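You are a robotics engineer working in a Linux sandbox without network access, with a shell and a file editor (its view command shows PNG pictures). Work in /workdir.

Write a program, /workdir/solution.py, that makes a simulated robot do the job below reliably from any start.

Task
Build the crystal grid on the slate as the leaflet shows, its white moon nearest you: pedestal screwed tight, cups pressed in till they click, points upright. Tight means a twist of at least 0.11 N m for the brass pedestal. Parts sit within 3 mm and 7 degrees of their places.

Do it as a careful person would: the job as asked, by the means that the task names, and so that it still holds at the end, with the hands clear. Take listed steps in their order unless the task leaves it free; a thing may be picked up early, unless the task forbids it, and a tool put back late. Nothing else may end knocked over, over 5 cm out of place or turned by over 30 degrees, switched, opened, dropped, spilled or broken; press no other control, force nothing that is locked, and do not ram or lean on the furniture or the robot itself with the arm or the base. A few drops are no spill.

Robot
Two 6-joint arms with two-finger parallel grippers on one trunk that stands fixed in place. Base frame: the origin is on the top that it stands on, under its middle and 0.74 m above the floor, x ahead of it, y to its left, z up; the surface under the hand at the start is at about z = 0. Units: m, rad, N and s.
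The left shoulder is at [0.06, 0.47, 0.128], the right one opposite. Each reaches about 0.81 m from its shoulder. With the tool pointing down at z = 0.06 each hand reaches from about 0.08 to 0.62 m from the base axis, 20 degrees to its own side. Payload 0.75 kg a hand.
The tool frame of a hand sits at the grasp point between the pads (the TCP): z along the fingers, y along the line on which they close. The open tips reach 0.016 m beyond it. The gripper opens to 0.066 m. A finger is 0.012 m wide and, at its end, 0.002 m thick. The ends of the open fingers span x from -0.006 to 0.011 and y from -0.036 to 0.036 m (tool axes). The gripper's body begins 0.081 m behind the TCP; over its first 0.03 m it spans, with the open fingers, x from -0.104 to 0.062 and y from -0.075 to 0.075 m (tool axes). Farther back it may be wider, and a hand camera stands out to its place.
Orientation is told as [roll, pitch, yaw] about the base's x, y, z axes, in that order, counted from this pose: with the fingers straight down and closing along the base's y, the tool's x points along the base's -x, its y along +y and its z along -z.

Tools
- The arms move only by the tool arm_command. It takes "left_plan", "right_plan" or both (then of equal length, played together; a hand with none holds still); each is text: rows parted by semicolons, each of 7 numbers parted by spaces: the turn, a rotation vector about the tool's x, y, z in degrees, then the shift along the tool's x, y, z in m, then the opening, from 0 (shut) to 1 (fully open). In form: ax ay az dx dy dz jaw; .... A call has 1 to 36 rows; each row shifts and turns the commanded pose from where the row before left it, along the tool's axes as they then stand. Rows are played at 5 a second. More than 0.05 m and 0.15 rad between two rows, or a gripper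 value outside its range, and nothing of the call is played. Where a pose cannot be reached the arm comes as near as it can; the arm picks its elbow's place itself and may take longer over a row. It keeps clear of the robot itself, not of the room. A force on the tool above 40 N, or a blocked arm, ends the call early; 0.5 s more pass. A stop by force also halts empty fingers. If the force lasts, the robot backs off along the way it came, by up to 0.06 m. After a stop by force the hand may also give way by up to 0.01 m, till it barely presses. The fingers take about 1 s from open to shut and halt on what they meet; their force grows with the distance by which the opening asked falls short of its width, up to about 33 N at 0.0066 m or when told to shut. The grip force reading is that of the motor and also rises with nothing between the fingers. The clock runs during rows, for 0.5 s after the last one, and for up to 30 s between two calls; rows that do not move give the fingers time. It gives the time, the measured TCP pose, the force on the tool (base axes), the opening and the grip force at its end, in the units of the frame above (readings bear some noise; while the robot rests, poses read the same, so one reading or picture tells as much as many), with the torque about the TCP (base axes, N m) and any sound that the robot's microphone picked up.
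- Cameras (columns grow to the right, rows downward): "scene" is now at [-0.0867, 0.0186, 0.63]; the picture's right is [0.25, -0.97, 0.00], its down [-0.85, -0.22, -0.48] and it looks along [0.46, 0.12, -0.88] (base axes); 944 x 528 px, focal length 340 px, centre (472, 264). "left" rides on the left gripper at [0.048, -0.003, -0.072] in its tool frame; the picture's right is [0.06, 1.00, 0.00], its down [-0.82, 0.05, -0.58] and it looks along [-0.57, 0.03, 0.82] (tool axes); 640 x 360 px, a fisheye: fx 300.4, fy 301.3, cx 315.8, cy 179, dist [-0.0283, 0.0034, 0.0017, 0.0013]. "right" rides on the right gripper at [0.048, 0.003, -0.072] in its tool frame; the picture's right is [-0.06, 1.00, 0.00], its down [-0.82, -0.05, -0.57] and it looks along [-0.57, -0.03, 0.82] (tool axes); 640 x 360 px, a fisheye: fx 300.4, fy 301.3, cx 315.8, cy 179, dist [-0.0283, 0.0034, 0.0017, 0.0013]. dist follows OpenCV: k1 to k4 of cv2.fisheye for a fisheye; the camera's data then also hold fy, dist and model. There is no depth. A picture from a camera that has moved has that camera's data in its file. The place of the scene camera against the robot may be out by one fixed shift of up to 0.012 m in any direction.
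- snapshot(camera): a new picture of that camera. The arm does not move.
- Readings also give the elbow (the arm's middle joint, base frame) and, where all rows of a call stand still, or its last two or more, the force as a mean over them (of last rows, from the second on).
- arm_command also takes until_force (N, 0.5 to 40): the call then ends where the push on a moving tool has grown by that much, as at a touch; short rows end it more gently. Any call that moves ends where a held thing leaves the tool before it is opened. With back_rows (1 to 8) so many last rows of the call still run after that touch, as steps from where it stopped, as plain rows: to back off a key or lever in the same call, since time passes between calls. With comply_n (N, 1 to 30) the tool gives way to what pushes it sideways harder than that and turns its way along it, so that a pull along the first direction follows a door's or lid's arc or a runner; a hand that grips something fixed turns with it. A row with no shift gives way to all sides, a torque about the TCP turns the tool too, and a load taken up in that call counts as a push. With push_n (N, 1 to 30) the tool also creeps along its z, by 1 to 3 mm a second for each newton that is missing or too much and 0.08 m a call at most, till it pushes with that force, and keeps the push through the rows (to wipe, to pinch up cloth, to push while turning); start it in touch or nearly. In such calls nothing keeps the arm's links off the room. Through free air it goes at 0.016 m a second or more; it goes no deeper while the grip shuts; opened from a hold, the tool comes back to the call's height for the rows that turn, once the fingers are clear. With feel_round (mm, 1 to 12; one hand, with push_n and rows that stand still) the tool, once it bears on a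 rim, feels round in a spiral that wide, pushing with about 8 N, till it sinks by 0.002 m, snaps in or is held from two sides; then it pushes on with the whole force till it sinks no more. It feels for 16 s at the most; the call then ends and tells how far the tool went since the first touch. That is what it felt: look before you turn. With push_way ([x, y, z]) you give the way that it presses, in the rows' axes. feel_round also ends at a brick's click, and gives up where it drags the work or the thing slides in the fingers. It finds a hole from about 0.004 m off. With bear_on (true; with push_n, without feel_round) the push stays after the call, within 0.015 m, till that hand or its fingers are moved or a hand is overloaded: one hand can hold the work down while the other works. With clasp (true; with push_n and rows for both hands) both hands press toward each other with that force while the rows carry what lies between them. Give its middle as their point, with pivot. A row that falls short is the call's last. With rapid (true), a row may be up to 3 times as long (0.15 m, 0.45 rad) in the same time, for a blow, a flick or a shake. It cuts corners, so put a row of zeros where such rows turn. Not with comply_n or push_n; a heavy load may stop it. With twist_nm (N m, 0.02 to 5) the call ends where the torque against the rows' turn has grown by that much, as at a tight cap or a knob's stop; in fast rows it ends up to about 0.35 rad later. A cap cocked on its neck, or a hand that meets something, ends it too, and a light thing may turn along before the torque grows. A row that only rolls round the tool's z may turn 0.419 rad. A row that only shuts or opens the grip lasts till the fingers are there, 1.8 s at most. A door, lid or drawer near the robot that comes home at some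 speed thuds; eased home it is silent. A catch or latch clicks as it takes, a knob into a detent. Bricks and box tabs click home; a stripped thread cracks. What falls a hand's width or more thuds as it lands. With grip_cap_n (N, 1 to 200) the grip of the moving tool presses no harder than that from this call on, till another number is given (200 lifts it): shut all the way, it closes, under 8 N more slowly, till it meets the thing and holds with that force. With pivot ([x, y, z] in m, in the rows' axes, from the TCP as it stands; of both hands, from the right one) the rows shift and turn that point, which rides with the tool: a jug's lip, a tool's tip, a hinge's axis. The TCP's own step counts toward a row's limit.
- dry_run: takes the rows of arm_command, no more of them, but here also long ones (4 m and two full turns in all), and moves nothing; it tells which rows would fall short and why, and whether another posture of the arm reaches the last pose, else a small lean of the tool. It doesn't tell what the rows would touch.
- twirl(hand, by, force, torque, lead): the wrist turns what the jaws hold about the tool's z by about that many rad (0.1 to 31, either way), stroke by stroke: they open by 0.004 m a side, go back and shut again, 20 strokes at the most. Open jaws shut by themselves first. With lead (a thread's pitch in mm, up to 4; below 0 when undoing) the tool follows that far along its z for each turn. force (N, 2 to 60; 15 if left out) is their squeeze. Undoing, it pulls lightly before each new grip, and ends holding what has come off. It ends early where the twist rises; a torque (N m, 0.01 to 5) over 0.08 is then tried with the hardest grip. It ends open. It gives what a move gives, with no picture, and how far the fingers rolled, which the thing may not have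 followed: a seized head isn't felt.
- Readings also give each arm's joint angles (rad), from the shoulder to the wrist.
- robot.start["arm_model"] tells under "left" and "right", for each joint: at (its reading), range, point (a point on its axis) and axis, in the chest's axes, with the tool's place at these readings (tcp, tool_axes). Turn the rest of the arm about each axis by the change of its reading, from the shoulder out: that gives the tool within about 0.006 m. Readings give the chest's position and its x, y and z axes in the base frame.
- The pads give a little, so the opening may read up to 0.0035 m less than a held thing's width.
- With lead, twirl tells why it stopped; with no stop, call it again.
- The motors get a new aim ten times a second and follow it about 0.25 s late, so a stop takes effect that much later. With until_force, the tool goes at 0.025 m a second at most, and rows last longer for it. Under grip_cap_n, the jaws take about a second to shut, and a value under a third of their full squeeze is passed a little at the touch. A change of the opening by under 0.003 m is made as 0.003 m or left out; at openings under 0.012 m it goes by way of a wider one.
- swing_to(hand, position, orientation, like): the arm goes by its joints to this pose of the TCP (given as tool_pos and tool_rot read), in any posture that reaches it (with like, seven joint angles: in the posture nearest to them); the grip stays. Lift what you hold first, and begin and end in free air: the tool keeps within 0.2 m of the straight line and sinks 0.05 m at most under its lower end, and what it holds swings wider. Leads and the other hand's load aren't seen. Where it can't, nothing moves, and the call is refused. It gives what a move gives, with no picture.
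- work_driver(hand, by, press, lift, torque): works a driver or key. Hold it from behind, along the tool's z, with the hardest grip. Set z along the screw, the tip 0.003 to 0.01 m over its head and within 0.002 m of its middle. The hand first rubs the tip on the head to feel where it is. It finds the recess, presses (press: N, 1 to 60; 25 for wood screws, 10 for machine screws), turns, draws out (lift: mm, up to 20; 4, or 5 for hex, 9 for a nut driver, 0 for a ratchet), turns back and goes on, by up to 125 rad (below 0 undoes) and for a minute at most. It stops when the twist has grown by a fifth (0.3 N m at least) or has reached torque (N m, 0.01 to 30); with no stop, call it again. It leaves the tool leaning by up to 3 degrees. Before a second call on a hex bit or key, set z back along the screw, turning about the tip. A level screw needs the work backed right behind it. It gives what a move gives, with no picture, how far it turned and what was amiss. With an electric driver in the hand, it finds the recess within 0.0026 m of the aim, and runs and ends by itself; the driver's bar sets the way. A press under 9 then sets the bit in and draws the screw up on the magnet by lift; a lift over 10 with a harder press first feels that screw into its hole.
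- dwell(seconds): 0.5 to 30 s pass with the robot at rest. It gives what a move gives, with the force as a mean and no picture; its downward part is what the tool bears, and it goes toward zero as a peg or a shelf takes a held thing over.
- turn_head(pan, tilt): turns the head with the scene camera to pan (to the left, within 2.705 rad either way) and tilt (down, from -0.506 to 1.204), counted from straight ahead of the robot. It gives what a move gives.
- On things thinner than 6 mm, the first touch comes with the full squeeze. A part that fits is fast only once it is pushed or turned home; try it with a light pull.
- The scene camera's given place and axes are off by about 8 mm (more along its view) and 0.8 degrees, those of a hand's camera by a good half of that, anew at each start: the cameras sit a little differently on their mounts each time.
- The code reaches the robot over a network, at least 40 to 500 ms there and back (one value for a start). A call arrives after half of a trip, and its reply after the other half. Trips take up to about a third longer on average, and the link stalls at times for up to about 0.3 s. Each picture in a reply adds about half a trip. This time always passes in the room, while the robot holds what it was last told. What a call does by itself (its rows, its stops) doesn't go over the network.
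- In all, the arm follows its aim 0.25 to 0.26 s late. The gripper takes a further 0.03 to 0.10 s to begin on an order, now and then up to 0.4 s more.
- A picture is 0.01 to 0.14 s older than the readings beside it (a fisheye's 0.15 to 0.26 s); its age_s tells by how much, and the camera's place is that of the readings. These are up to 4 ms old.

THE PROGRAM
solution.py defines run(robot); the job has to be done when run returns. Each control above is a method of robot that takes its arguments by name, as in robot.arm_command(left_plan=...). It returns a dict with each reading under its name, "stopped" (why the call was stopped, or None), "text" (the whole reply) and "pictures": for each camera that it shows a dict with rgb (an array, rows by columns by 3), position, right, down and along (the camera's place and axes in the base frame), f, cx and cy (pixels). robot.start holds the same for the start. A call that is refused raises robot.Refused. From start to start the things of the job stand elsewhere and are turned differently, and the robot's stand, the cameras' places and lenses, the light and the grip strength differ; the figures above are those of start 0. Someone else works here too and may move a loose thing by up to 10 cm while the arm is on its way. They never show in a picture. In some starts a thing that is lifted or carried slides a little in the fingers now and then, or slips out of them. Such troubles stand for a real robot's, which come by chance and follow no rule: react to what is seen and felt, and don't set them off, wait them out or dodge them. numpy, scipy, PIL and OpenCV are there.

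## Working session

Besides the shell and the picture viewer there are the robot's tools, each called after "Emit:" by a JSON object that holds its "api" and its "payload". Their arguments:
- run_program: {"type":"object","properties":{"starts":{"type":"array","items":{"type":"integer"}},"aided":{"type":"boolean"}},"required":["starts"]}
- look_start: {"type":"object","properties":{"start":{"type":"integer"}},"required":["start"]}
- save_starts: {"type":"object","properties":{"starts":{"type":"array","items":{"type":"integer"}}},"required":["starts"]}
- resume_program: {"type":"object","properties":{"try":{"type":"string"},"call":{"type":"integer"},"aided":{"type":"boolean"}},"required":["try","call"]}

Start 0 reads:
clock: 0.0
left_tool_pos: [0.2868, 0.0211, 0.2185]
left_tool_rot: [0.021, 0.013, -0.007]
left_force: [0.1, -1.0, 0.3]
left_ft_torque: [0.0, 0.0, 0.0]
left_width: 0.0659
left_grasp_force: 0.1
left_joint angles: [1.103, 0.595, 0.0, 0.721, 0.002, 1.85, 1.094]
left_elbow: [0.1579, 0.276, 0.3431]
right_tool_pos: [0.3589, -0.2697, 0.2208]
right_tool_rot: [-0.01, 0.016, 0.005]
right_force: [-0.3, 0.9, -0.3]
right_ft_torque: [0.0, 0.02, 0.03]
right_width: 0.0659
right_grasp_force: 0.2
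right_joint angles: [0.59, 0.014, 0.0, 1.578, 0.0, 1.569, 0.585]
right_elbow: [0.1129, -0.4349, 0.4269]
chest position: [0.0001, 0.0001, 0.1278]
chest axes: [[1.0, 0.0004, 0.0], [-0.0004, 1.0, 0.0], [0.0, 0.0, 1.0]]
head pan, tilt: [0.25, 1.073]
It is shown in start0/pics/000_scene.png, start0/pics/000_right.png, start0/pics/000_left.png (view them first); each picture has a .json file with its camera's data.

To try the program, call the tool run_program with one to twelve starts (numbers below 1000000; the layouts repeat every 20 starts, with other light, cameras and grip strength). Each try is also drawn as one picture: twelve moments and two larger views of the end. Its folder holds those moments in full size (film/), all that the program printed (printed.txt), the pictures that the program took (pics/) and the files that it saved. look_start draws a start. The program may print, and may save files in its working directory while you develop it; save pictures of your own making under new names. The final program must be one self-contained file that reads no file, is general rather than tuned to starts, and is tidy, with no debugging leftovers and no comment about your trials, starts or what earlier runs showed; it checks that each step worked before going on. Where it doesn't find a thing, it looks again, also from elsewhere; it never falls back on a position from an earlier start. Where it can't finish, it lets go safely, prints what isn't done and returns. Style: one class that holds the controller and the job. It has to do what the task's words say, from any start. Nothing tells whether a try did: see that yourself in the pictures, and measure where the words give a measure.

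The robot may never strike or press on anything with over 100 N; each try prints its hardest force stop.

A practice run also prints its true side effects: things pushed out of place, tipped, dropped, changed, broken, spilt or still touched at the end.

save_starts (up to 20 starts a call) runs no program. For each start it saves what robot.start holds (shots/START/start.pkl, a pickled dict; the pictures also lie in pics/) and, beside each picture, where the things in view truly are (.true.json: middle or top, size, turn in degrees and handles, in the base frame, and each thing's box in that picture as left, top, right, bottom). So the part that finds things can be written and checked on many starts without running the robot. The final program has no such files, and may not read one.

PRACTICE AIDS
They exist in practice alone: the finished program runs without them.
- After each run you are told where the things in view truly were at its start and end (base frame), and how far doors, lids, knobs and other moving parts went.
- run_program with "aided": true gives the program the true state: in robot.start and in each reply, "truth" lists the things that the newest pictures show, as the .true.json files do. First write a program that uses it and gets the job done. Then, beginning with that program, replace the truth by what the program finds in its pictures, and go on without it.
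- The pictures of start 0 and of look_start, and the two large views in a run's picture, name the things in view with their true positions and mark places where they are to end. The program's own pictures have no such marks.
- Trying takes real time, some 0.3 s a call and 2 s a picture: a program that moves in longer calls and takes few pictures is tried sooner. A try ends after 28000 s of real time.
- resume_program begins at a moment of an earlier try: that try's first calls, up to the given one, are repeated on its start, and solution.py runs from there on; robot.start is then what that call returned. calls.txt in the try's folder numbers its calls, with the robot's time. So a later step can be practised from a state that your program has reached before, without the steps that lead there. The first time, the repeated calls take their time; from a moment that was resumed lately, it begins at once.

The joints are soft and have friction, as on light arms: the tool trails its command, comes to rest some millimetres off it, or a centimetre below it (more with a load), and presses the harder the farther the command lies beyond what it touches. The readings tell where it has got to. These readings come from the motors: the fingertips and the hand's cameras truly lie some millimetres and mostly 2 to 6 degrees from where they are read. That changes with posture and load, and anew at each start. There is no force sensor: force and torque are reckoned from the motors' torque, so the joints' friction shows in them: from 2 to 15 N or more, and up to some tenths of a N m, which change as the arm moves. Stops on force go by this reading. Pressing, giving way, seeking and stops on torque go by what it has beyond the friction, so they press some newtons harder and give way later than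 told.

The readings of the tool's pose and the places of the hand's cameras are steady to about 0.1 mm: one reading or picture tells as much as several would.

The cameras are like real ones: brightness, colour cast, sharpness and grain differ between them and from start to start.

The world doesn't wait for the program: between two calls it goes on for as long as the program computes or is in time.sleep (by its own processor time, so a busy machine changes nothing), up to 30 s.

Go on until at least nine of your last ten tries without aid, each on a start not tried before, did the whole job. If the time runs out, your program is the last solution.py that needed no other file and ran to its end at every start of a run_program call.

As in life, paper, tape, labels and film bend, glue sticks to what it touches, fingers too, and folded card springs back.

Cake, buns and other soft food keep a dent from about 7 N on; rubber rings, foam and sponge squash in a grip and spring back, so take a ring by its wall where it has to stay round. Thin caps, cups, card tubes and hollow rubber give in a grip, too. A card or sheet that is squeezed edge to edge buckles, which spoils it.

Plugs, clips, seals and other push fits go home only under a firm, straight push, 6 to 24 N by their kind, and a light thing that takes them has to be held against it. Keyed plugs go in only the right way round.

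```bash
cd /workdir && ls -laR . | head -50 && cat start0/pics/*.json; nproc; free -g; python3 -c "import cv2, scipy, numpy; print(cv2.__version__, scipy.__version__, numpy.__version__)"; pip list 2>/dev/null
```

```text
.:
total 16
drwxr-xr-x  4 agent agent 4096 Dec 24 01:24 .
drwxr-xr-x 22 root  root  4096 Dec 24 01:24 ..
drwxr-xr-x  2 agent agent 4096 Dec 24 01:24 pics
drwxr-xr-x  3 agent agent 4096 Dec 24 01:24 start0

./pics:
total 8
drwxr-xr-x 2 agent agent 4096 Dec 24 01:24 .
drwxr-xr-x 4 agent agent 4096 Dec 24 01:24 ..

./start0:
total 12
drwxr-xr-x 3 agent agent 4096 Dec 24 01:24 .
drwxr-xr-x 4 agent agent 4096 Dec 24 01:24 ..
drwxr-xr-x 2 agent agent 4096 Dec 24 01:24 pics

./start0/pics:
total 1260
drwxr-xr-x 2 agent agent   4096 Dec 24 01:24 .
drwxr-xr-x 3 agent agent   4096 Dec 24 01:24 ..
-rw-r--r-- 1 agent agent    274 Jan  1  1970 000_left.json
-rw-r--r-- 1 agent agent 333837 Jan  1  1970 000_left.png
-rw-r--r-- 1 agent agent    275 Jan  1  1970 000_right.json
-rw-r--r-- 1 agent agent 250135 Jan  1  1970 000_right.png
-rw-r--r-- 1 agent agent    196 Jan  1  1970 000_scene.json
-rw-r--r-- 1 agent agent 678753 Jan  1  1970 000_scene.png
{"position": [0.2401, 0.0173, 0.2908], "right": [-0.0524, 0.9984, 0.0214], "down": [0.8239, 0.0311, 0.5658], "along": [0.5643, 0.0473, -0.8242], "f": 300.4, "cx": 315.8, "cy": 179.0, "fy": 301.3, "dist": [-0.0283, 0.0034, 0.0017, 0.0013], "model": "fisheye", "age_s": 0.188}{"position": [0.3133, -0.2679, 0.2932], "right": [0.0537, 0.9984, -0.012], "down": [0.8263, -0.0378, 0.562], "along": [0.5607, -0.0401, -0.8271], "f": 300.4, "cx": 315.8, "cy": 179.0, "fy": 301.3, "dist": [-0.0283, 0.0034, 0.0017, 0.0013], "model": "fisheye", "age_s": 0.233}{"position": [-0.0867, 0.0186, 0.63], "right": [0.2471, -0.969, 0.0], "down": [-0.8516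, -0.2171, -0.4771], "along": [0.4623, 0.1179, -0.8789], "f": 339.7, "cx": 472.0, "cy": 264.0, "age_s": 0.037}2
               total        used        free      shared  buff/cache   available
Mem:               3           0           3           0           0           3
Swap:              0           0           0
4.12.0 1.16.1 2.3.5
```

View /workdir/start0/pics/000_scene.png

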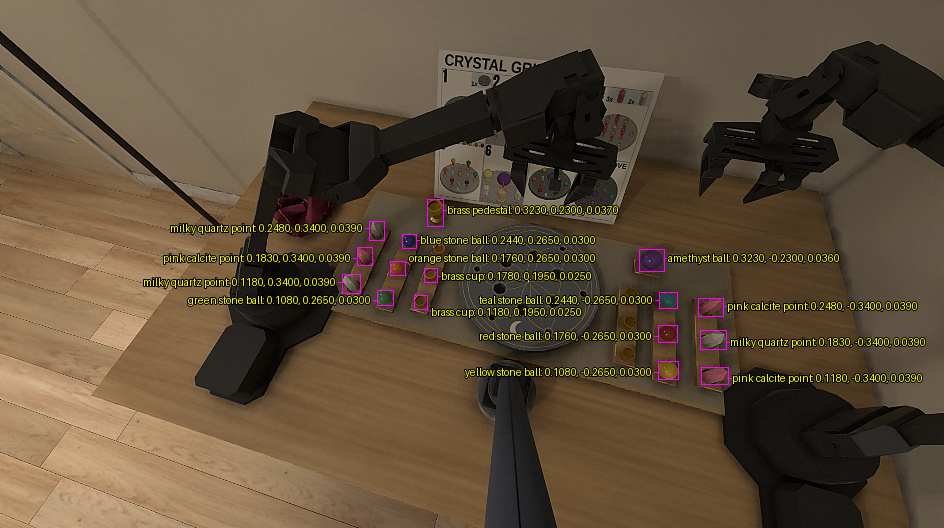

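View /workdir/start0/pics/000_right.png

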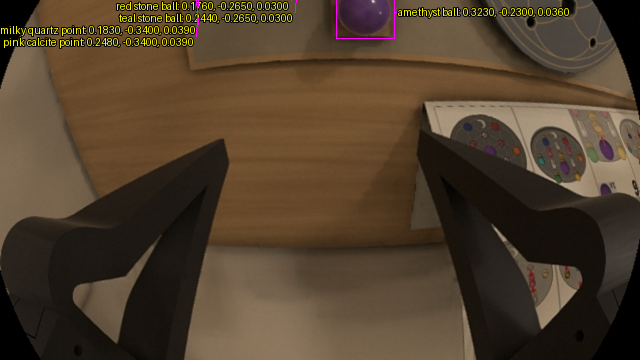

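View /workdir/start0/pics/000_left.png

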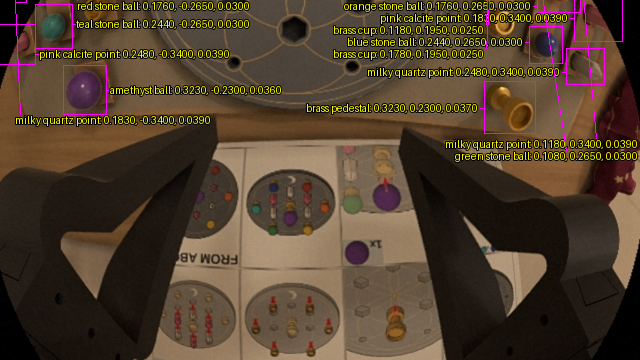

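Emit:
{"api": "save_starts", "payload": {"starts": [0,1,2,3,4,5,6,7,8,9,10,11,12,13,14,15,16,17,18,19]}}

```text
shots/0: start.pkl, pics/000_scene.true.json, pics/000_right.true.json, pics/000_left.true.json
shots/1: start.pkl, pics/000_scene.true.json, pics/000_right.true.json, pics/000_left.true.json
shots/2: start.pkl, pics/000_scene.true.json, pics/000_right.true.json, pics/000_left.true.json
shots/3: start.pkl, pics/000_scene.true.json, pics/000_right.true.json, pics/000_left.true.json
shots/4: start.pkl, pics/000_scene.true.json, pics/000_right.true.json, pics/000_left.true.json
shots/5: start.pkl, pics/000_scene.true.json, pics/000_right.true.json, pics/000_left.true.json
shots/6: start.pkl, pics/000_scene.true.json, pics/000_right.true.json, pics/000_left.true.json
shots/7: start.pkl, pics/000_scene.true.json, pics/000_right.true.json, pics/000_left.true.json
shots/8: start.pkl, pics/000_scene.true.json, pics/000_right.true.json, pics/000_left.true.json
shots/9: start.pkl, pics/000_scene.true.json, pics/000_right.true.json, pics/000_left.true.json
shots/10: start.pkl, pics/000_scene.true.json, pics/000_right.true.json, pics/000_left.true.json
shots/11: start.pkl, pics/000_scene.true.json, pics/000_right.true.json, pics/000_left.true.json
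shots/12: start.pkl, pics/000_scene.true.json, pics/000_right.true.json, pics/000_left.true.json
shots/13: start.pkl, pics/000_scene.true.json, pics/000_right.true.json, pics/000_left.true.json
shots/14: start.pkl, pics/000_scene.true.json, pics/000_right.true.json, pics/000_left.true.json
shots/15: start.pkl, pics/000_scene.true.json, pics/000_right.true.json, pics/000_left.true.json
shots/16: start.pkl, pics/000_scene.true.json, pics/000_right.true.json, pics/000_left.true.json
shots/17: start.pkl, pics/000_scene.true.json, pics/000_right.true.json, pics/000_left.true.json
shots/18: start.pkl, pics/000_scene.true.json, pics/000_right.true.json, pics/000_left.true.json
shots/19: start.pkl, pics/000_scene.true.json, pics/000_right.true.json, pics/000_left.true.json
```

```bash
cd /workdir && ls -R shots/0 && cat shots/0/pics/000_scene.true.json && python3 -c "
import pickle
d=pickle.load(open('shots/0/start.pkl','rb'))
for k,v in d.items():
    if k=='pictures':
        for c,p in v.items(): print(c,{a:(b if a!='rgb' else b.shape) for a,b in p.items()})
    else: print(k,':',v)
"
```

```text
shots/0:
pics
start.pkl

shots/0/pics:
000_left.json
000_left.png
000_left.true.json
000_right.json
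000_right.png
000_right.true.json
000_scene.json
000_scene.png
000_scene.true.json
{"time_s": 0.0, "things": [{"name": "amethyst ball", "centre": [0.323, -0.23, 0.036], "size": [0.044, 0.044, 0.044], "yaw": 90.0, "tilt": 0, "foot_top_z": [0.014, 0.058], "box": [639, 249, 664, 271]}, {"name": "red stone ball", "centre": [0.176, -0.265, 0.03], "size": [0.03, 0.03, 0.03], "yaw": 90.0, "tilt": 0, "foot_top_z": [0.015, 0.045], "box": [658, 325, 677, 342]}, {"name": "milky quartz point", "centre": [0.118, 0.34, 0.039], "size": [0.02, 0.023, 0.056], "yaw": 98.0, "tilt": 0, "foot_top_z": [0.011, 0.067], "box": [342, 274, 360, 293]}, {"name": "orange stone ball", "centre": [0.176, 0.265, 0.03], "size": [0.03, 0.03, 0.03], "yaw": 90.0, "tilt": 0, "foot_top_z": [0.015, 0.045], "box": [390, 261, 405, 275]}, {"name": "pink calcite point", "centre": [0.183, 0.34, 0.039], "size": [0.02, 0.023, 0.056], "yaw": 115.0, "tilt": 0, "foot_top_z": [0.011, 0.067], "box": [357, 247, 372, 265]}, {"name": "yellow stone ball", "centre": [0.108, -0.265, 0.03], "size": [0.03, 0.03, 0.03], "yaw": 90.0, "tilt": 0, "foot_top_z": [0.015, 0.045], "box": [658, 361, 678, 379]}, {"name": "milky quartz point", "centre": [0.248, 0.34, 0.039], "size": [0.02, 0.023, 0.056], "yaw": 132.0, "tilt": 0, "foot_top_z": [0.011, 0.067], "box": [369, 221, 384, 240]}, {"name": "green stone ball", "centre": [0.108, 0.265, 0.03], "size": [0.03, 0.03, 0.03], "yaw": 90.0, "tilt": 0, "foot_top_z": [0.015, 0.045], "box": [377, 290, 393, 305]}, {"name": "pink calcite point", "centre": [0.118, -0.34, 0.039], "size": [0.02, 0.023, 0.056], "yaw": 149.0, "tilt": 0, "foot_top_z": [0.011, 0.067], "box": [701, 367, 728, 384]}, {"name": "teal stone ball", "centre": [0.244, -0.265, 0.03], "size": [0.03, 0.03, 0.03], "yaw": 90.0, "tilt": 0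, "foot_top_z": [0.015, 0.045], "box": [659, 292, 677, 308]}, {"name": "milky quartz point", "centre": [0.183, -0.34, 0.039], "size": [0.02, 0.023, 0.056], "yaw": 166.0, "tilt": 0, "foot_top_z": [0.011, 0.067], "box": [700, 330, 726, 349]}, {"name": "blue stone ball", "centre": [0.244, 0.265, 0.03], "size": [0.03, 0.03, 0.03], "yaw": 90.0, "tilt": 0, "foot_top_z": [0.015, 0.045], "box": [402, 234, 416, 248]}, {"name": "pink calcite point", "centre": [0.248, -0.34, 0.039], "size": [0.02, 0.023, 0.056], "yaw": -177.0, "tilt": 0, "foot_top_z": [0.011, 0.067], "box": [698, 298, 723, 316]}, {"name": "brass pedestal", "centre": [0.323, 0.23, 0.037], "size": [0.034, 0.034, 0.055], "yaw": 90.0, "tilt": 0, "foot_top_z": [0.009, 0.064], "box": [427, 199, 443, 226]}, {"name": "brass cup", "centre": [0.118, 0.195, 0.025], "size": [0.024, 0.024, 0.024], "yaw": 90.0, "tilt": 0, "foot_top_z": [0.013, 0.037], "box": [414, 295, 427, 309]}, {"name": "brass cup", "centre": [0.178, 0.195, 0.025], "size": [0.024, 0.024, 0.024], "yaw": 90.0, "tilt": 0, "foot_top_z": [0.013, 0.037], "box": [424, 268, 437, 282]}]}stopped : None
text : clock: 0.0
left_tool_pos: [0.2868, 0.0211, 0.2185]
left_tool_rot: [0.021, 0.013, -0.007]
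left_force: [0.1, -1.0, 0.3]
left_ft_torque: [0.0, 0.0, 0.0]
left_width: 0.0659
left_grasp_force: 0.1
left_joint angles: [1.103, 0.595, 0.0, 0.721, 0.002, 1.85, 1.094]
left_elbow: [0.1579, 0.276, 0.3431]
right_tool_pos: [0.3589, -0.2697, 0.2208]
right_tool_rot: [-0.01, 0.016, 0.005]
right_force: [-0.3, 0.9, -0.3]
right_ft_torque: [0.0, 0.02, 0.03]
right_width: 0.0659
right_grasp_force: 0.2
right_joint angles: [0.59, 0.014, 0.0, 1.578, 0.0, 1.569, 0.585]
right_elbow: [0.1129, -0.4349, 0.4269]
chest position: [0.0001, 0.0001, 0.1278]
chest axes: [[1.0, 0.0004, 0.0], [-0.0004, 1.0, 0.0], [0.0, 0.0, 1.0]]
head pan, tilt: [0.25, 1.073]
clock : 0.0
left_tool_pos : [0.2868, 0.0211, 0.2185]
left_tool_rot : [0.021, 0.013, -0.007]
left_force : [0.1, -1.0, 0.3]
left_ft_torque : [0.0, 0.0, 0.0]
left_width : 0.0659
left_grasp_force : 0.1
left_joint angles : [1.103, 0.595, 0.0, 0.721, 0.002, 1.85, 1.094]
left_elbow : [0.1579, 0.276, 0.3431]
right_tool_pos : [0.3589, -0.2697, 0.2208]
right_tool_rot : [-0.01, 0.016, 0.005]
right_force : [-0.3, 0.9, -0.3]
right_ft_torque : [0.0, 0.02, 0.03]
right_width : 0.0659
right_grasp_force : 0.2
right_joint angles : [0.59, 0.014, 0.0, 1.578, 0.0, 1.569, 0.585]
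right_elbow : [0.1129, -0.4349, 0.4269]
chest position : [0.0001, 0.0001, 0.1278]
chest axes : [[1.0, 0.0004, 0.0], [-0.0004, 1.0, 0.0], [0.0, 0.0, 1.0]]
head pan, tilt : [0.25, 1.073]
scene {'position': array([-0.0867,  0.0186,  0.63  ]), 'right': array([ 0.2471, -0.969 ,  0.    ]), 'down': array([-0.8516, -0.2171, -0.4771]), 'along': array([ 0.4623,  0.1179, -0.8789]), 'f': 339.7, 'cx': 472.0, 'cy': 264.0, 'age_s': 0.037, 'rgb': (528, 944, 3)}
right {'position': array([ 0.3133, -0.2679,  0.2932]), 'right': array([ 0.0537,  0.9984, -0.012 ]), 'down': array([ 0.8263, -0.0378,  0.562 ]), 'along': array([ 0.5607, -0.0401, -0.8271]), 'f': 300.4, 'cx': 315.8, 'cy': 179.0, 'fy': 301.3, 'dist': array([-0.0283,  0.0034,  0.0017,  0.0013]), 'model': 'fisheye', 'age_s': 0.233, 'rgb': (360, 640, 3)}
left {'position': array([0.2401, 0.0173, 0.2908]), 'right': array([-0.0524,  0.9984,  0.0214]), 'down': array([0.8239, 0.0311, 0.5658]), 'along': array([ 0.5643,  0.0473, -0.8242]), 'f': 300.4, 'cx': 315.8, 'cy': 179.0, 'fy': 301.3, 'dist': array([-0.0283,  0.0034,  0.0017,  0.0013]), 'model': 'fisheye', 'age_s': 0.188, 'rgb': (360, 640, 3)}
arm_model : {'left': {'at': [1.10252, 0.59586, 0.0, 0.72065, 0.00192, 1.84935, 1.0938], 'range': [[-3.05433, 3.05433], [-1.81514, 1.22173], [0.0, 0.0], [0.03491, 3.10669], [-3.05433, 3.05433], [-1.8326, 2.19911], [-3.05433, 3.05433]], 'point': [[0.06, 0.47, -0.048], [0.06, 0.47, 0.0], [0.06, 0.47, 0.0], [0.1583, 0.2758, 0.2149], [0.2456, 0.103, 0.2652], [0.2893, 0.0167, 0.2903], [0.288, 0.0189, 0.1856]], 'axis': [[0.0, 0.0, -1.0], [0.8923, 0.4514, 0.0], [0.0, 0.0, 0.0], [0.8923, 0.4514, 0.0], [-0.4369, 0.8637, -0.2514], [0.8925, 0.451, -0.0018], [0.0126, -0.0209, 0.9997]], 'slides': [False, False, False, False, False, False, False], 'tcp': [0.2869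, 0.0208, 0.0906], 'tool_axes': [[-0.9999, 0.0082, 0.012], [0.0084, 0.9997, 0.0208], [-0.0118, 0.0209, -0.9997]]}, 'right': {'at': [0.58975, 0.01361, 0.0, 1.57865, 0.00035, 1.5694, 0.58416], 'range': [[-3.05433, 3.05433], [-1.81514, 1.22173], [0.0, 0.0], [0.03491, 3.10669], [-3.05433, 3.05433], [-1.8326, 2.19911], [-3.05433, 3.05433]], 'point': [[0.06, -0.47, -0.048], [0.06, -0.47, 0.0], [0.06, -0.47, 0.0], [0.1129, -0.4346, 0.2992], [0.2791, -0.3234, 0.2949], [0.3622, -0.2678, 0.2927], [0.3604, -0.2689, 0.188]], 'axis': [[0.0, 0.0, 1.0], [-0.5561, 0.8311, 0.0], [0.0, 0.0, 0.0], [-0.5561, 0.8311, 0.0], [0.8309, 0.556, -0.0215], [-0.5561, 0.8311, 0.0004], [-0.0169, -0.0109, -0.9998]], 'slides': [False, False, False, False, False, False, False], 'tcp': [0.3589, -0.27, 0.093], 'tool_axes': [[-0.9999, -0.0046, 0.0162], [-0.0048, 0.9999, -0.0108], [-0.0161, -0.0109, -0.9998]]}}
```

View /workdir/shots/0/pics/000_scene.png

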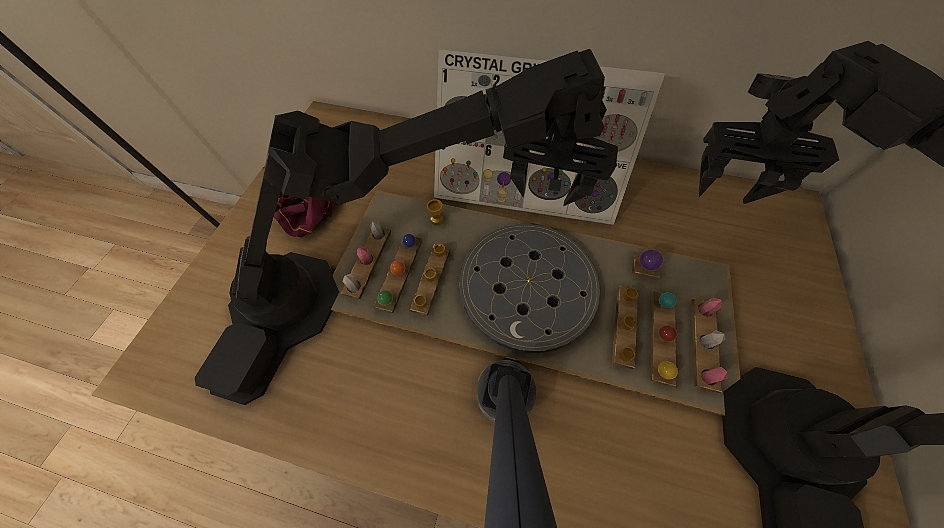

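```bash
cd /workdir && mkdir -p dev && cat > dev/mont.py <<'E'
import cv2,sys,numpy as np
def mont(ims,cols):
    h=max(i.shape[0] for i in ims); w=max(i.shape[1] for i in ims)
    rows=(len(ims)+cols-1)//cols
    o=np.zeros((rows*h,cols*w,3),np.uint8)
    for k,i in enumerate(ims):
        if i.ndim==2: i=np.dstack([i]*3)
        o[k//cols*h:k//cols*h+i.shape[0],k%cols*w:k%cols*w+i.shape[1]]=i
    return o
if __name__=='__main__':
    out=sys.argv[1]; cols=int(sys.argv[2]); sc=float(sys.argv[3])
    ims=[]
    for f in sys.argv[4:]:
        i=cv2.resize(cv2.imread(f),None,fx=sc,fy=sc,interpolation=cv2.INTER_AREA if sc<1 else cv2.INTER_CUBIC)
        cv2.putText(i,'/'.join(f.split('/')[-3:]),(3,12),0,0.4,(0,255,255),1)
        ims.append(i)
    cv2.imwrite(out,mont(ims,cols))
E
python3 dev/mont.py dev/m1.jpg 2 1 shots/{1,2,3,4,5,6}/pics/000_scene.png
python3 - <<'E'
import json,pickle
for s in range(20):
    d=pickle.load(open(f'/workdir/shots/{s}/start.pkl','rb'))
    print(s,d['left_tool_pos'],d['right_tool_pos'],d['head pan, tilt'],d['chest position'],d['pictures']['scene']['position'],d['pictures']['scene']['f'],d['pictures']['left']['f'])
    T={}
    for c in ['scene','left','right']:
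        for t in json.load(open(f'/workdir/shots/{s}/pics/000_{c}.true.json'))['things']:
            T[(t['name'],tuple(t.get('centre',t.get('top',()))))]=t
    if s<4:
        for k in sorted(T): print('   ',k,T[k]['yaw'],T[k]['size'])
    else: print('    ',sorted(set(k[0] for k in T)-{'amethyst ball','brass cup','brass pedestal','milky quartz point','pink calcite point'}))
E
```

```text
0 [0.2868, 0.0211, 0.2185] [0.3589, -0.2697, 0.2208] [0.25, 1.073] [0.0001, 0.0001, 0.1278] [-0.0867  0.0186  0.63  ] 339.7 300.4
    ('amethyst ball', (0.323, -0.23, 0.036)) 90.0 [0.044, 0.044, 0.044]
    ('blue stone ball', (0.244, 0.265, 0.03)) 90.0 [0.03, 0.03, 0.03]
    ('brass cup', (0.118, 0.195, 0.025)) 90.0 [0.024, 0.024, 0.024]
    ('brass cup', (0.178, 0.195, 0.025)) 90.0 [0.024, 0.024, 0.024]
    ('brass pedestal', (0.323, 0.23, 0.037)) 90.0 [0.034, 0.034, 0.055]
    ('green stone ball', (0.108, 0.265, 0.03)) 90.0 [0.03, 0.03, 0.03]
    ('milky quartz point', (0.118, 0.34, 0.039)) 98.0 [0.02, 0.023, 0.056]
    ('milky quartz point', (0.183, -0.34, 0.039)) 166.0 [0.02, 0.023, 0.056]
    ('milky quartz point', (0.248, 0.34, 0.039)) 132.0 [0.02, 0.023, 0.056]
    ('orange stone ball', (0.176, 0.265, 0.03)) 90.0 [0.03, 0.03, 0.03]
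    ('pink calcite point', (0.118, -0.34, 0.039)) 149.0 [0.02, 0.023, 0.056]
    ('pink calcite point', (0.183, 0.34, 0.039)) 115.0 [0.02, 0.023, 0.056]
    ('pink calcite point', (0.248, -0.34, 0.039)) -177.0 [0.02, 0.023, 0.056]
    ('red stone ball', (0.176, -0.265, 0.03)) 90.0 [0.03, 0.03, 0.03]
    ('teal stone ball', (0.244, -0.265, 0.03)) 90.0 [0.03, 0.03, 0.03]
    ('yellow stone ball', (0.108, -0.265, 0.03)) 90.0 [0.03, 0.03, 0.03]
1 [0.3505, 0.0345, 0.2183] [0.3236, -0.2651, 0.2946] [-0.138, 0.958] [-0.0002, 0.0001, 0.1279] [-0.0758 -0.0117  0.6393] 349.5 300.4
    ('amethyst ball', (0.323, -0.23, 0.036)) 90.0 [0.044, 0.044, 0.044]
    ('blue stone ball', (0.244, 0.265, 0.03)) 90.0 [0.03, 0.03, 0.03]
    ('brass cup', (0.118, 0.195, 0.025)) 90.0 [0.024, 0.024, 0.024]
    ('brass cup', (0.178, 0.195, 0.025)) 90.0 [0.024, 0.024, 0.024]
    ('brass pedestal', (0.323, 0.23, 0.037)) 90.0 [0.034, 0.034, 0.055]
    ('green stone ball', (0.108, 0.265, 0.03)) 90.0 [0.03, 0.03, 0.03]
    ('milky quartz point', (0.118, 0.34, 0.039)) 98.0 [0.02, 0.023, 0.056]
    ('milky quartz point', (0.183, -0.34, 0.039)) 166.0 [0.02, 0.023, 0.056]
    ('milky quartz point', (0.248, 0.34, 0.039)) 132.0 [0.02, 0.023, 0.056]
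    ('orange stone ball', (0.176, 0.265, 0.03)) 90.0 [0.03, 0.03, 0.03]
    ('pink calcite point', (0.118, -0.34, 0.039)) 149.0 [0.02, 0.023, 0.056]
    ('pink calcite point', (0.183, 0.34, 0.039)) 115.0 [0.02, 0.023, 0.056]
    ('pink calcite point', (0.248, -0.34, 0.039)) -177.0 [0.02, 0.023, 0.056]
    ('red stone ball', (0.176, -0.265, 0.03)) 90.0 [0.03, 0.03, 0.03]
    ('teal stone ball', (0.244, -0.265, 0.03)) 90.0 [0.03, 0.03, 0.03]
    ('yellow stone ball', (0.108, -0.265, 0.03)) 90.0 [0.03, 0.03, 0.03]
2 [0.349, 0.0512, 0.2188] [0.2866, -0.2076, 0.2797] [-0.061, 1.059] [-0.0001, 0.0, 0.1279] [-0.0833 -0.0047  0.6311] 376.1 300.4
    ('amethyst ball', (0.323, -0.23, 0.036)) 90.0 [0.044, 0.044, 0.044]
    ('blue stone ball', (0.244, 0.265, 0.03)) 90.0 [0.03, 0.03, 0.03]
    ('brass cup', (0.118, 0.195, 0.025)) 90.0 [0.024, 0.024, 0.024]
    ('brass cup', (0.178, 0.195, 0.025)) 90.0 [0.024, 0.024, 0.024]
    ('brass pedestal', (0.323, 0.23, 0.037)) 90.0 [0.034, 0.034, 0.055]
    ('green stone ball', (0.108, 0.265, 0.03)) 90.0 [0.03, 0.03, 0.03]
    ('milky quartz point', (0.118, 0.34, 0.039)) 98.0 [0.02, 0.023, 0.056]
    ('milky quartz point', (0.183, -0.34, 0.039)) 166.0 [0.02, 0.023, 0.056]
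    ('milky quartz point', (0.248, 0.34, 0.039)) 132.0 [0.02, 0.023, 0.056]
    ('orange stone ball', (0.176, 0.265, 0.03)) 90.0 [0.03, 0.03, 0.03]
    ('pink calcite point', (0.118, -0.34, 0.039)) 149.0 [0.02, 0.023, 0.056]
    ('pink calcite point', (0.183, 0.34, 0.039)) 115.0 [0.02, 0.023, 0.056]
    ('pink calcite point', (0.248, -0.34, 0.039)) -177.0 [0.02, 0.023, 0.056]
    ('red stone ball', (0.176, -0.265, 0.03)) 90.0 [0.03, 0.03, 0.03]
    ('teal stone ball', (0.244, -0.265, 0.03)) 90.0 [0.03, 0.03, 0.03]
    ('yellow stone ball', (0.108, -0.265, 0.03)) 90.0 [0.03, 0.03, 0.03]
3 [0.287, 0.0147, 0.2188] [0.3006, -0.2913, 0.2976] [-0.026, 1.098] [0.0, 0.0, 0.128] [-0.0866 -0.0019  0.6282] 327.6 300.4
    ('amethyst ball', (0.323, -0.23, 0.036)) 90.0 [0.044, 0.044, 0.044]
    ('blue stone ball', (0.244, 0.265, 0.03)) 90.0 [0.03, 0.03, 0.03]
    ('brass cup', (0.118, 0.195, 0.025)) 90.0 [0.024, 0.024, 0.024]
    ('brass cup', (0.178, 0.195, 0.025)) 90.0 [0.024, 0.024, 0.024]
    ('brass pedestal', (0.323, 0.23, 0.037)) 90.0 [0.034, 0.034, 0.055]
    ('green stone ball', (0.108, 0.265, 0.03)) 90.0 [0.03, 0.03, 0.03]
    ('milky quartz point', (0.118, 0.34, 0.039)) 98.0 [0.02, 0.023, 0.056]
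    ('milky quartz point', (0.183, -0.34, 0.039)) 166.0 [0.02, 0.023, 0.056]
    ('milky quartz point', (0.248, 0.34, 0.039)) 132.0 [0.02, 0.023, 0.056]
    ('orange stone ball', (0.176, 0.265, 0.03)) 90.0 [0.03, 0.03, 0.03]
    ('pink calcite point', (0.118, -0.34, 0.039)) 149.0 [0.02, 0.023, 0.056]
    ('pink calcite point', (0.183, 0.34, 0.039)) 115.0 [0.02, 0.023, 0.056]
    ('pink calcite point', (0.248, -0.34, 0.039)) -177.0 [0.02, 0.023, 0.056]
    ('red stone ball', (0.176, -0.265, 0.03)) 90.0 [0.03, 0.03, 0.03]
    ('teal stone ball', (0.244, -0.265, 0.03)) 90.0 [0.03, 0.03, 0.03]
    ('yellow stone ball', (0.108, -0.265, 0.03)) 90.0 [0.03, 0.03, 0.03]
4 [0.2871, 0.0154, 0.2186] [0.2795, -0.2169, 0.2896] [-0.106, 0.92] [-0.0001, 0.0001, 0.1279] [-0.0725 -0.0093  0.6426] 330.6 300.4
     ['blue stone ball', 'green stone ball', 'orange stone ball', 'red stone ball', 'teal stone ball', 'yellow stone ball']
5 [0.346, 0.068, 0.2194] [0.3631, -0.2776, 0.2214] [0.044, 1.061] [0.0002, -0.0, 0.128] [-0.0834  0.0034  0.6311] 375.3 300.4
     ['blue stone ball', 'green stone ball', 'orange stone ball', 'red stone ball', 'teal stone ball', 'yellow stone ball']
6 [0.3461, 0.0666, 0.2189] [0.4244, -0.3652, 0.2211] [-0.07, 1.105] [-0.0, 0.0002, 0.1278] [-0.0872 -0.0051  0.6278] 431.4 300.4
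     ['blue stone ball', 'green stone ball', 'orange stone ball', 'red stone ball', 'teal stone ball', 'yellow stone ball']
7 [0.3497, 0.041, 0.2184] [0.3695, -0.2847, 0.2216] [-0.066, 1.201] [0.0, -0.0001, 0.1281] [-0.0961 -0.0043  0.6213] 432.2 300.4
     ['blue stone ball', 'green stone ball', 'orange stone ball', 'red stone ball', 'teal stone ball', 'yellow stone ball']
8 [0.2843, 0.0474, 0.2604] [0.2919, -0.2003, 0.3044] [0.056, 1.108] [-0.0002, 0.0001, 0.1277] [-0.0876  0.0039  0.6275] 327.9 300.4
     ['blue stone ball', 'green stone ball', 'orange stone ball', 'red stone ball', 'teal stone ball', 'yellow stone ball']
9 [0.3445, 0.0726, 0.2189] [0.2771, -0.2205, 0.328] [-0.038, 1.201] [0.0003, 0.0002, 0.1279] [-0.096  -0.0025  0.6212] 385.5 300.4
     ['blue stone ball', 'green stone ball', 'orange stone ball', 'red stone ball', 'teal stone ball', 'yellow stone ball']
10 [0.3488, 0.0485, 0.2192] [0.3058, -0.286, 0.319] [-0.239, 1.103] [0.0, -0.0001, 0.1279] [-0.0891 -0.0173  0.6279] 336.0 300.4
     ['blue stone ball', 'green stone ball', 'orange stone ball', 'red stone ball', 'teal stone ball', 'yellow stone ball']
11 [0.3474, 0.0583, 0.2187] [0.3059, -0.2856, 0.2861] [0.047, 0.997] [0.0, -0.0001, 0.128] [-0.078   0.0039  0.6361] 383.3 300.4
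     ['blue stone ball', 'green stone ball', 'orange stone ball', 'red stone ball', 'teal stone ball', 'yellow stone ball']
12 [0.2825, 0.0572, 0.2698] [0.2816, -0.2139, 0.3185] [0.225, 1.052] [-0.0, -0.0001, 0.128] [-0.0845  0.0173  0.6318] 315.3 300.4
     ['blue stone ball', 'green stone ball', 'orange stone ball', 'red stone ball', 'teal stone ball', 'yellow stone ball']
13 [0.3491, 0.0464, 0.2184] [0.3175, -0.273, 0.2981] [-0.262, 0.941] [-0.0001, -0.0, 0.128] [-0.0764 -0.0224  0.6409] 326.7 300.4
     ['blue stone ball', 'green stone ball', 'orange stone ball', 'red stone ball', 'teal stone ball', 'yellow stone ball']
14 [0.3471, 0.0648, 0.2432] [0.3371, -0.3038, 0.3044] [0.197, 1.194] [0.0, 0.0001, 0.1281] [-0.0967  0.0127  0.6216] 318.8 300.4
     ['blue stone ball', 'green stone ball', 'orange stone ball', 'red stone ball', 'teal stone ball', 'yellow stone ball']
15 [0.3462, 0.0646, 0.2185] [0.2901, -0.2034, 0.3111] [0.162, 1.201] [-0.0001, 0.0001, 0.128] [-0.0968  0.0103  0.6213] 431.6 300.4
     ['blue stone ball', 'green stone ball', 'orange stone ball', 'red stone ball', 'teal stone ball', 'yellow stone ball']
16 [0.351, 0.0316, 0.2181] [0.2886, -0.2045, 0.301] [0.009, 1.199] [-0.0001, 0.0002, 0.128] [-9.590e-02  5.000e-04  6.213e-01] 314.7 300.4
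     ['blue stone ball', 'green stone ball', 'orange stone ball', 'red stone ball', 'teal stone ball', 'yellow stone ball']
17 [0.2844, 0.0498, 0.267] [0.4048, -0.3825, 0.2461] [0.079, 1.072] [0.0002, 0.0001, 0.1281] [-0.0844  0.0059  0.6302] 365.5 300.4
     ['blue stone ball', 'green stone ball', 'orange stone ball', 'red stone ball', 'teal stone ball', 'yellow stone ball']
18 [0.2882, 0.0095, 0.2183] [0.3298, -0.257, 0.2852] [-0.007, 1.058] [-0.0, 0.0, 0.1279] [-8.290e-02 -5.000e-04  6.313e-01] 347.3 300.4
     ['blue stone ball', 'green stone ball', 'orange stone ball', 'red stone ball', 'teal stone ball', 'yellow stone ball']
19 [0.3455, 0.0712, 0.2189] [0.3245, -0.2629, 0.2746] [-0.047, 1.068] [-0.0001, -0.0001, 0.1281] [-0.084  -0.0037  0.6305] 317.2 300.4
     ['blue stone ball', 'green stone ball', 'orange stone ball', 'red stone ball', 'teal stone ball', 'yellow stone ball']
```

View /workdir/dev/m1.jpg

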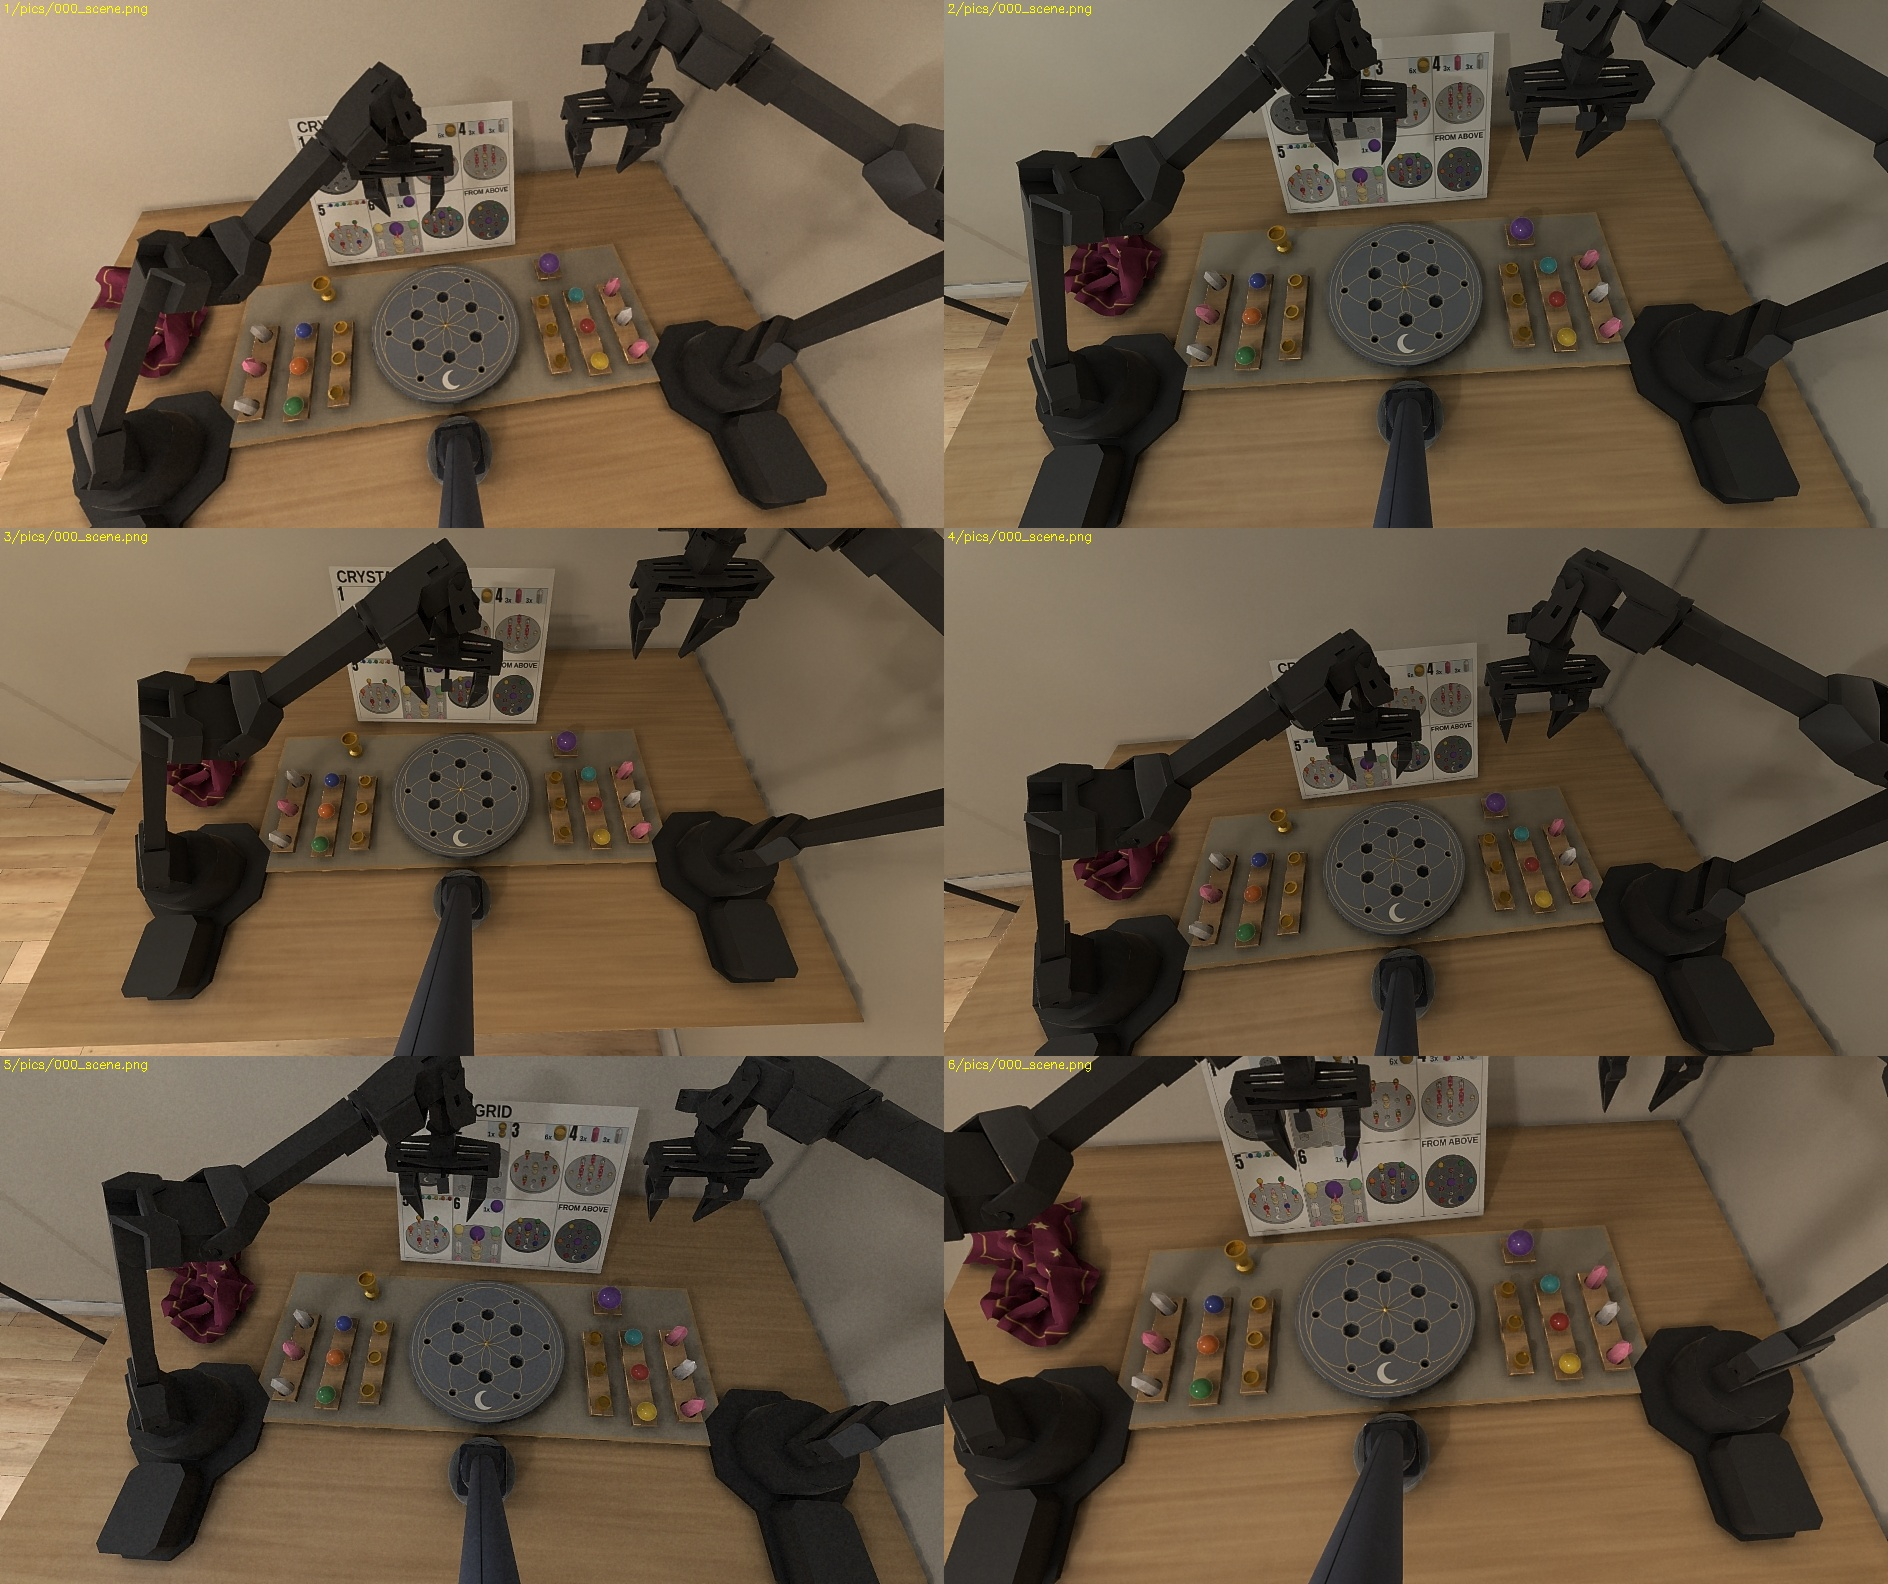

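```bash
cd /workdir && python3 - <<'E'
import json,pickle
S=[]
for s in range(20):
    T={}
    for c in ['scene','left','right']:
        for t in json.load(open(f'/workdir/shots/{s}/pics/000_{c}.true.json'))['things']:
            T[(t['name'],tuple(t.get('centre',t.get('top',()))),t['yaw'])]=t
    S.append(set(T))
    print(s,len(T),S[-1]-S[0])
E
python3 dev/mont.py dev/m1.jpg 3 0.6 shots/{7,8,9,10,11,12,13,14,15,16,17,18,19}/pics/000_scene.png
```

```text
0 16 set()
1 16 set()
2 16 set()
3 16 set()
4 16 set()
5 16 set()
6 16 set()
7 16 set()
8 16 set()
9 16 set()
10 16 set()
11 16 set()
12 16 set()
13 16 set()
14 16 set()
15 16 set()
16 16 set()
17 16 set()
18 16 set()
19 16 set()
```

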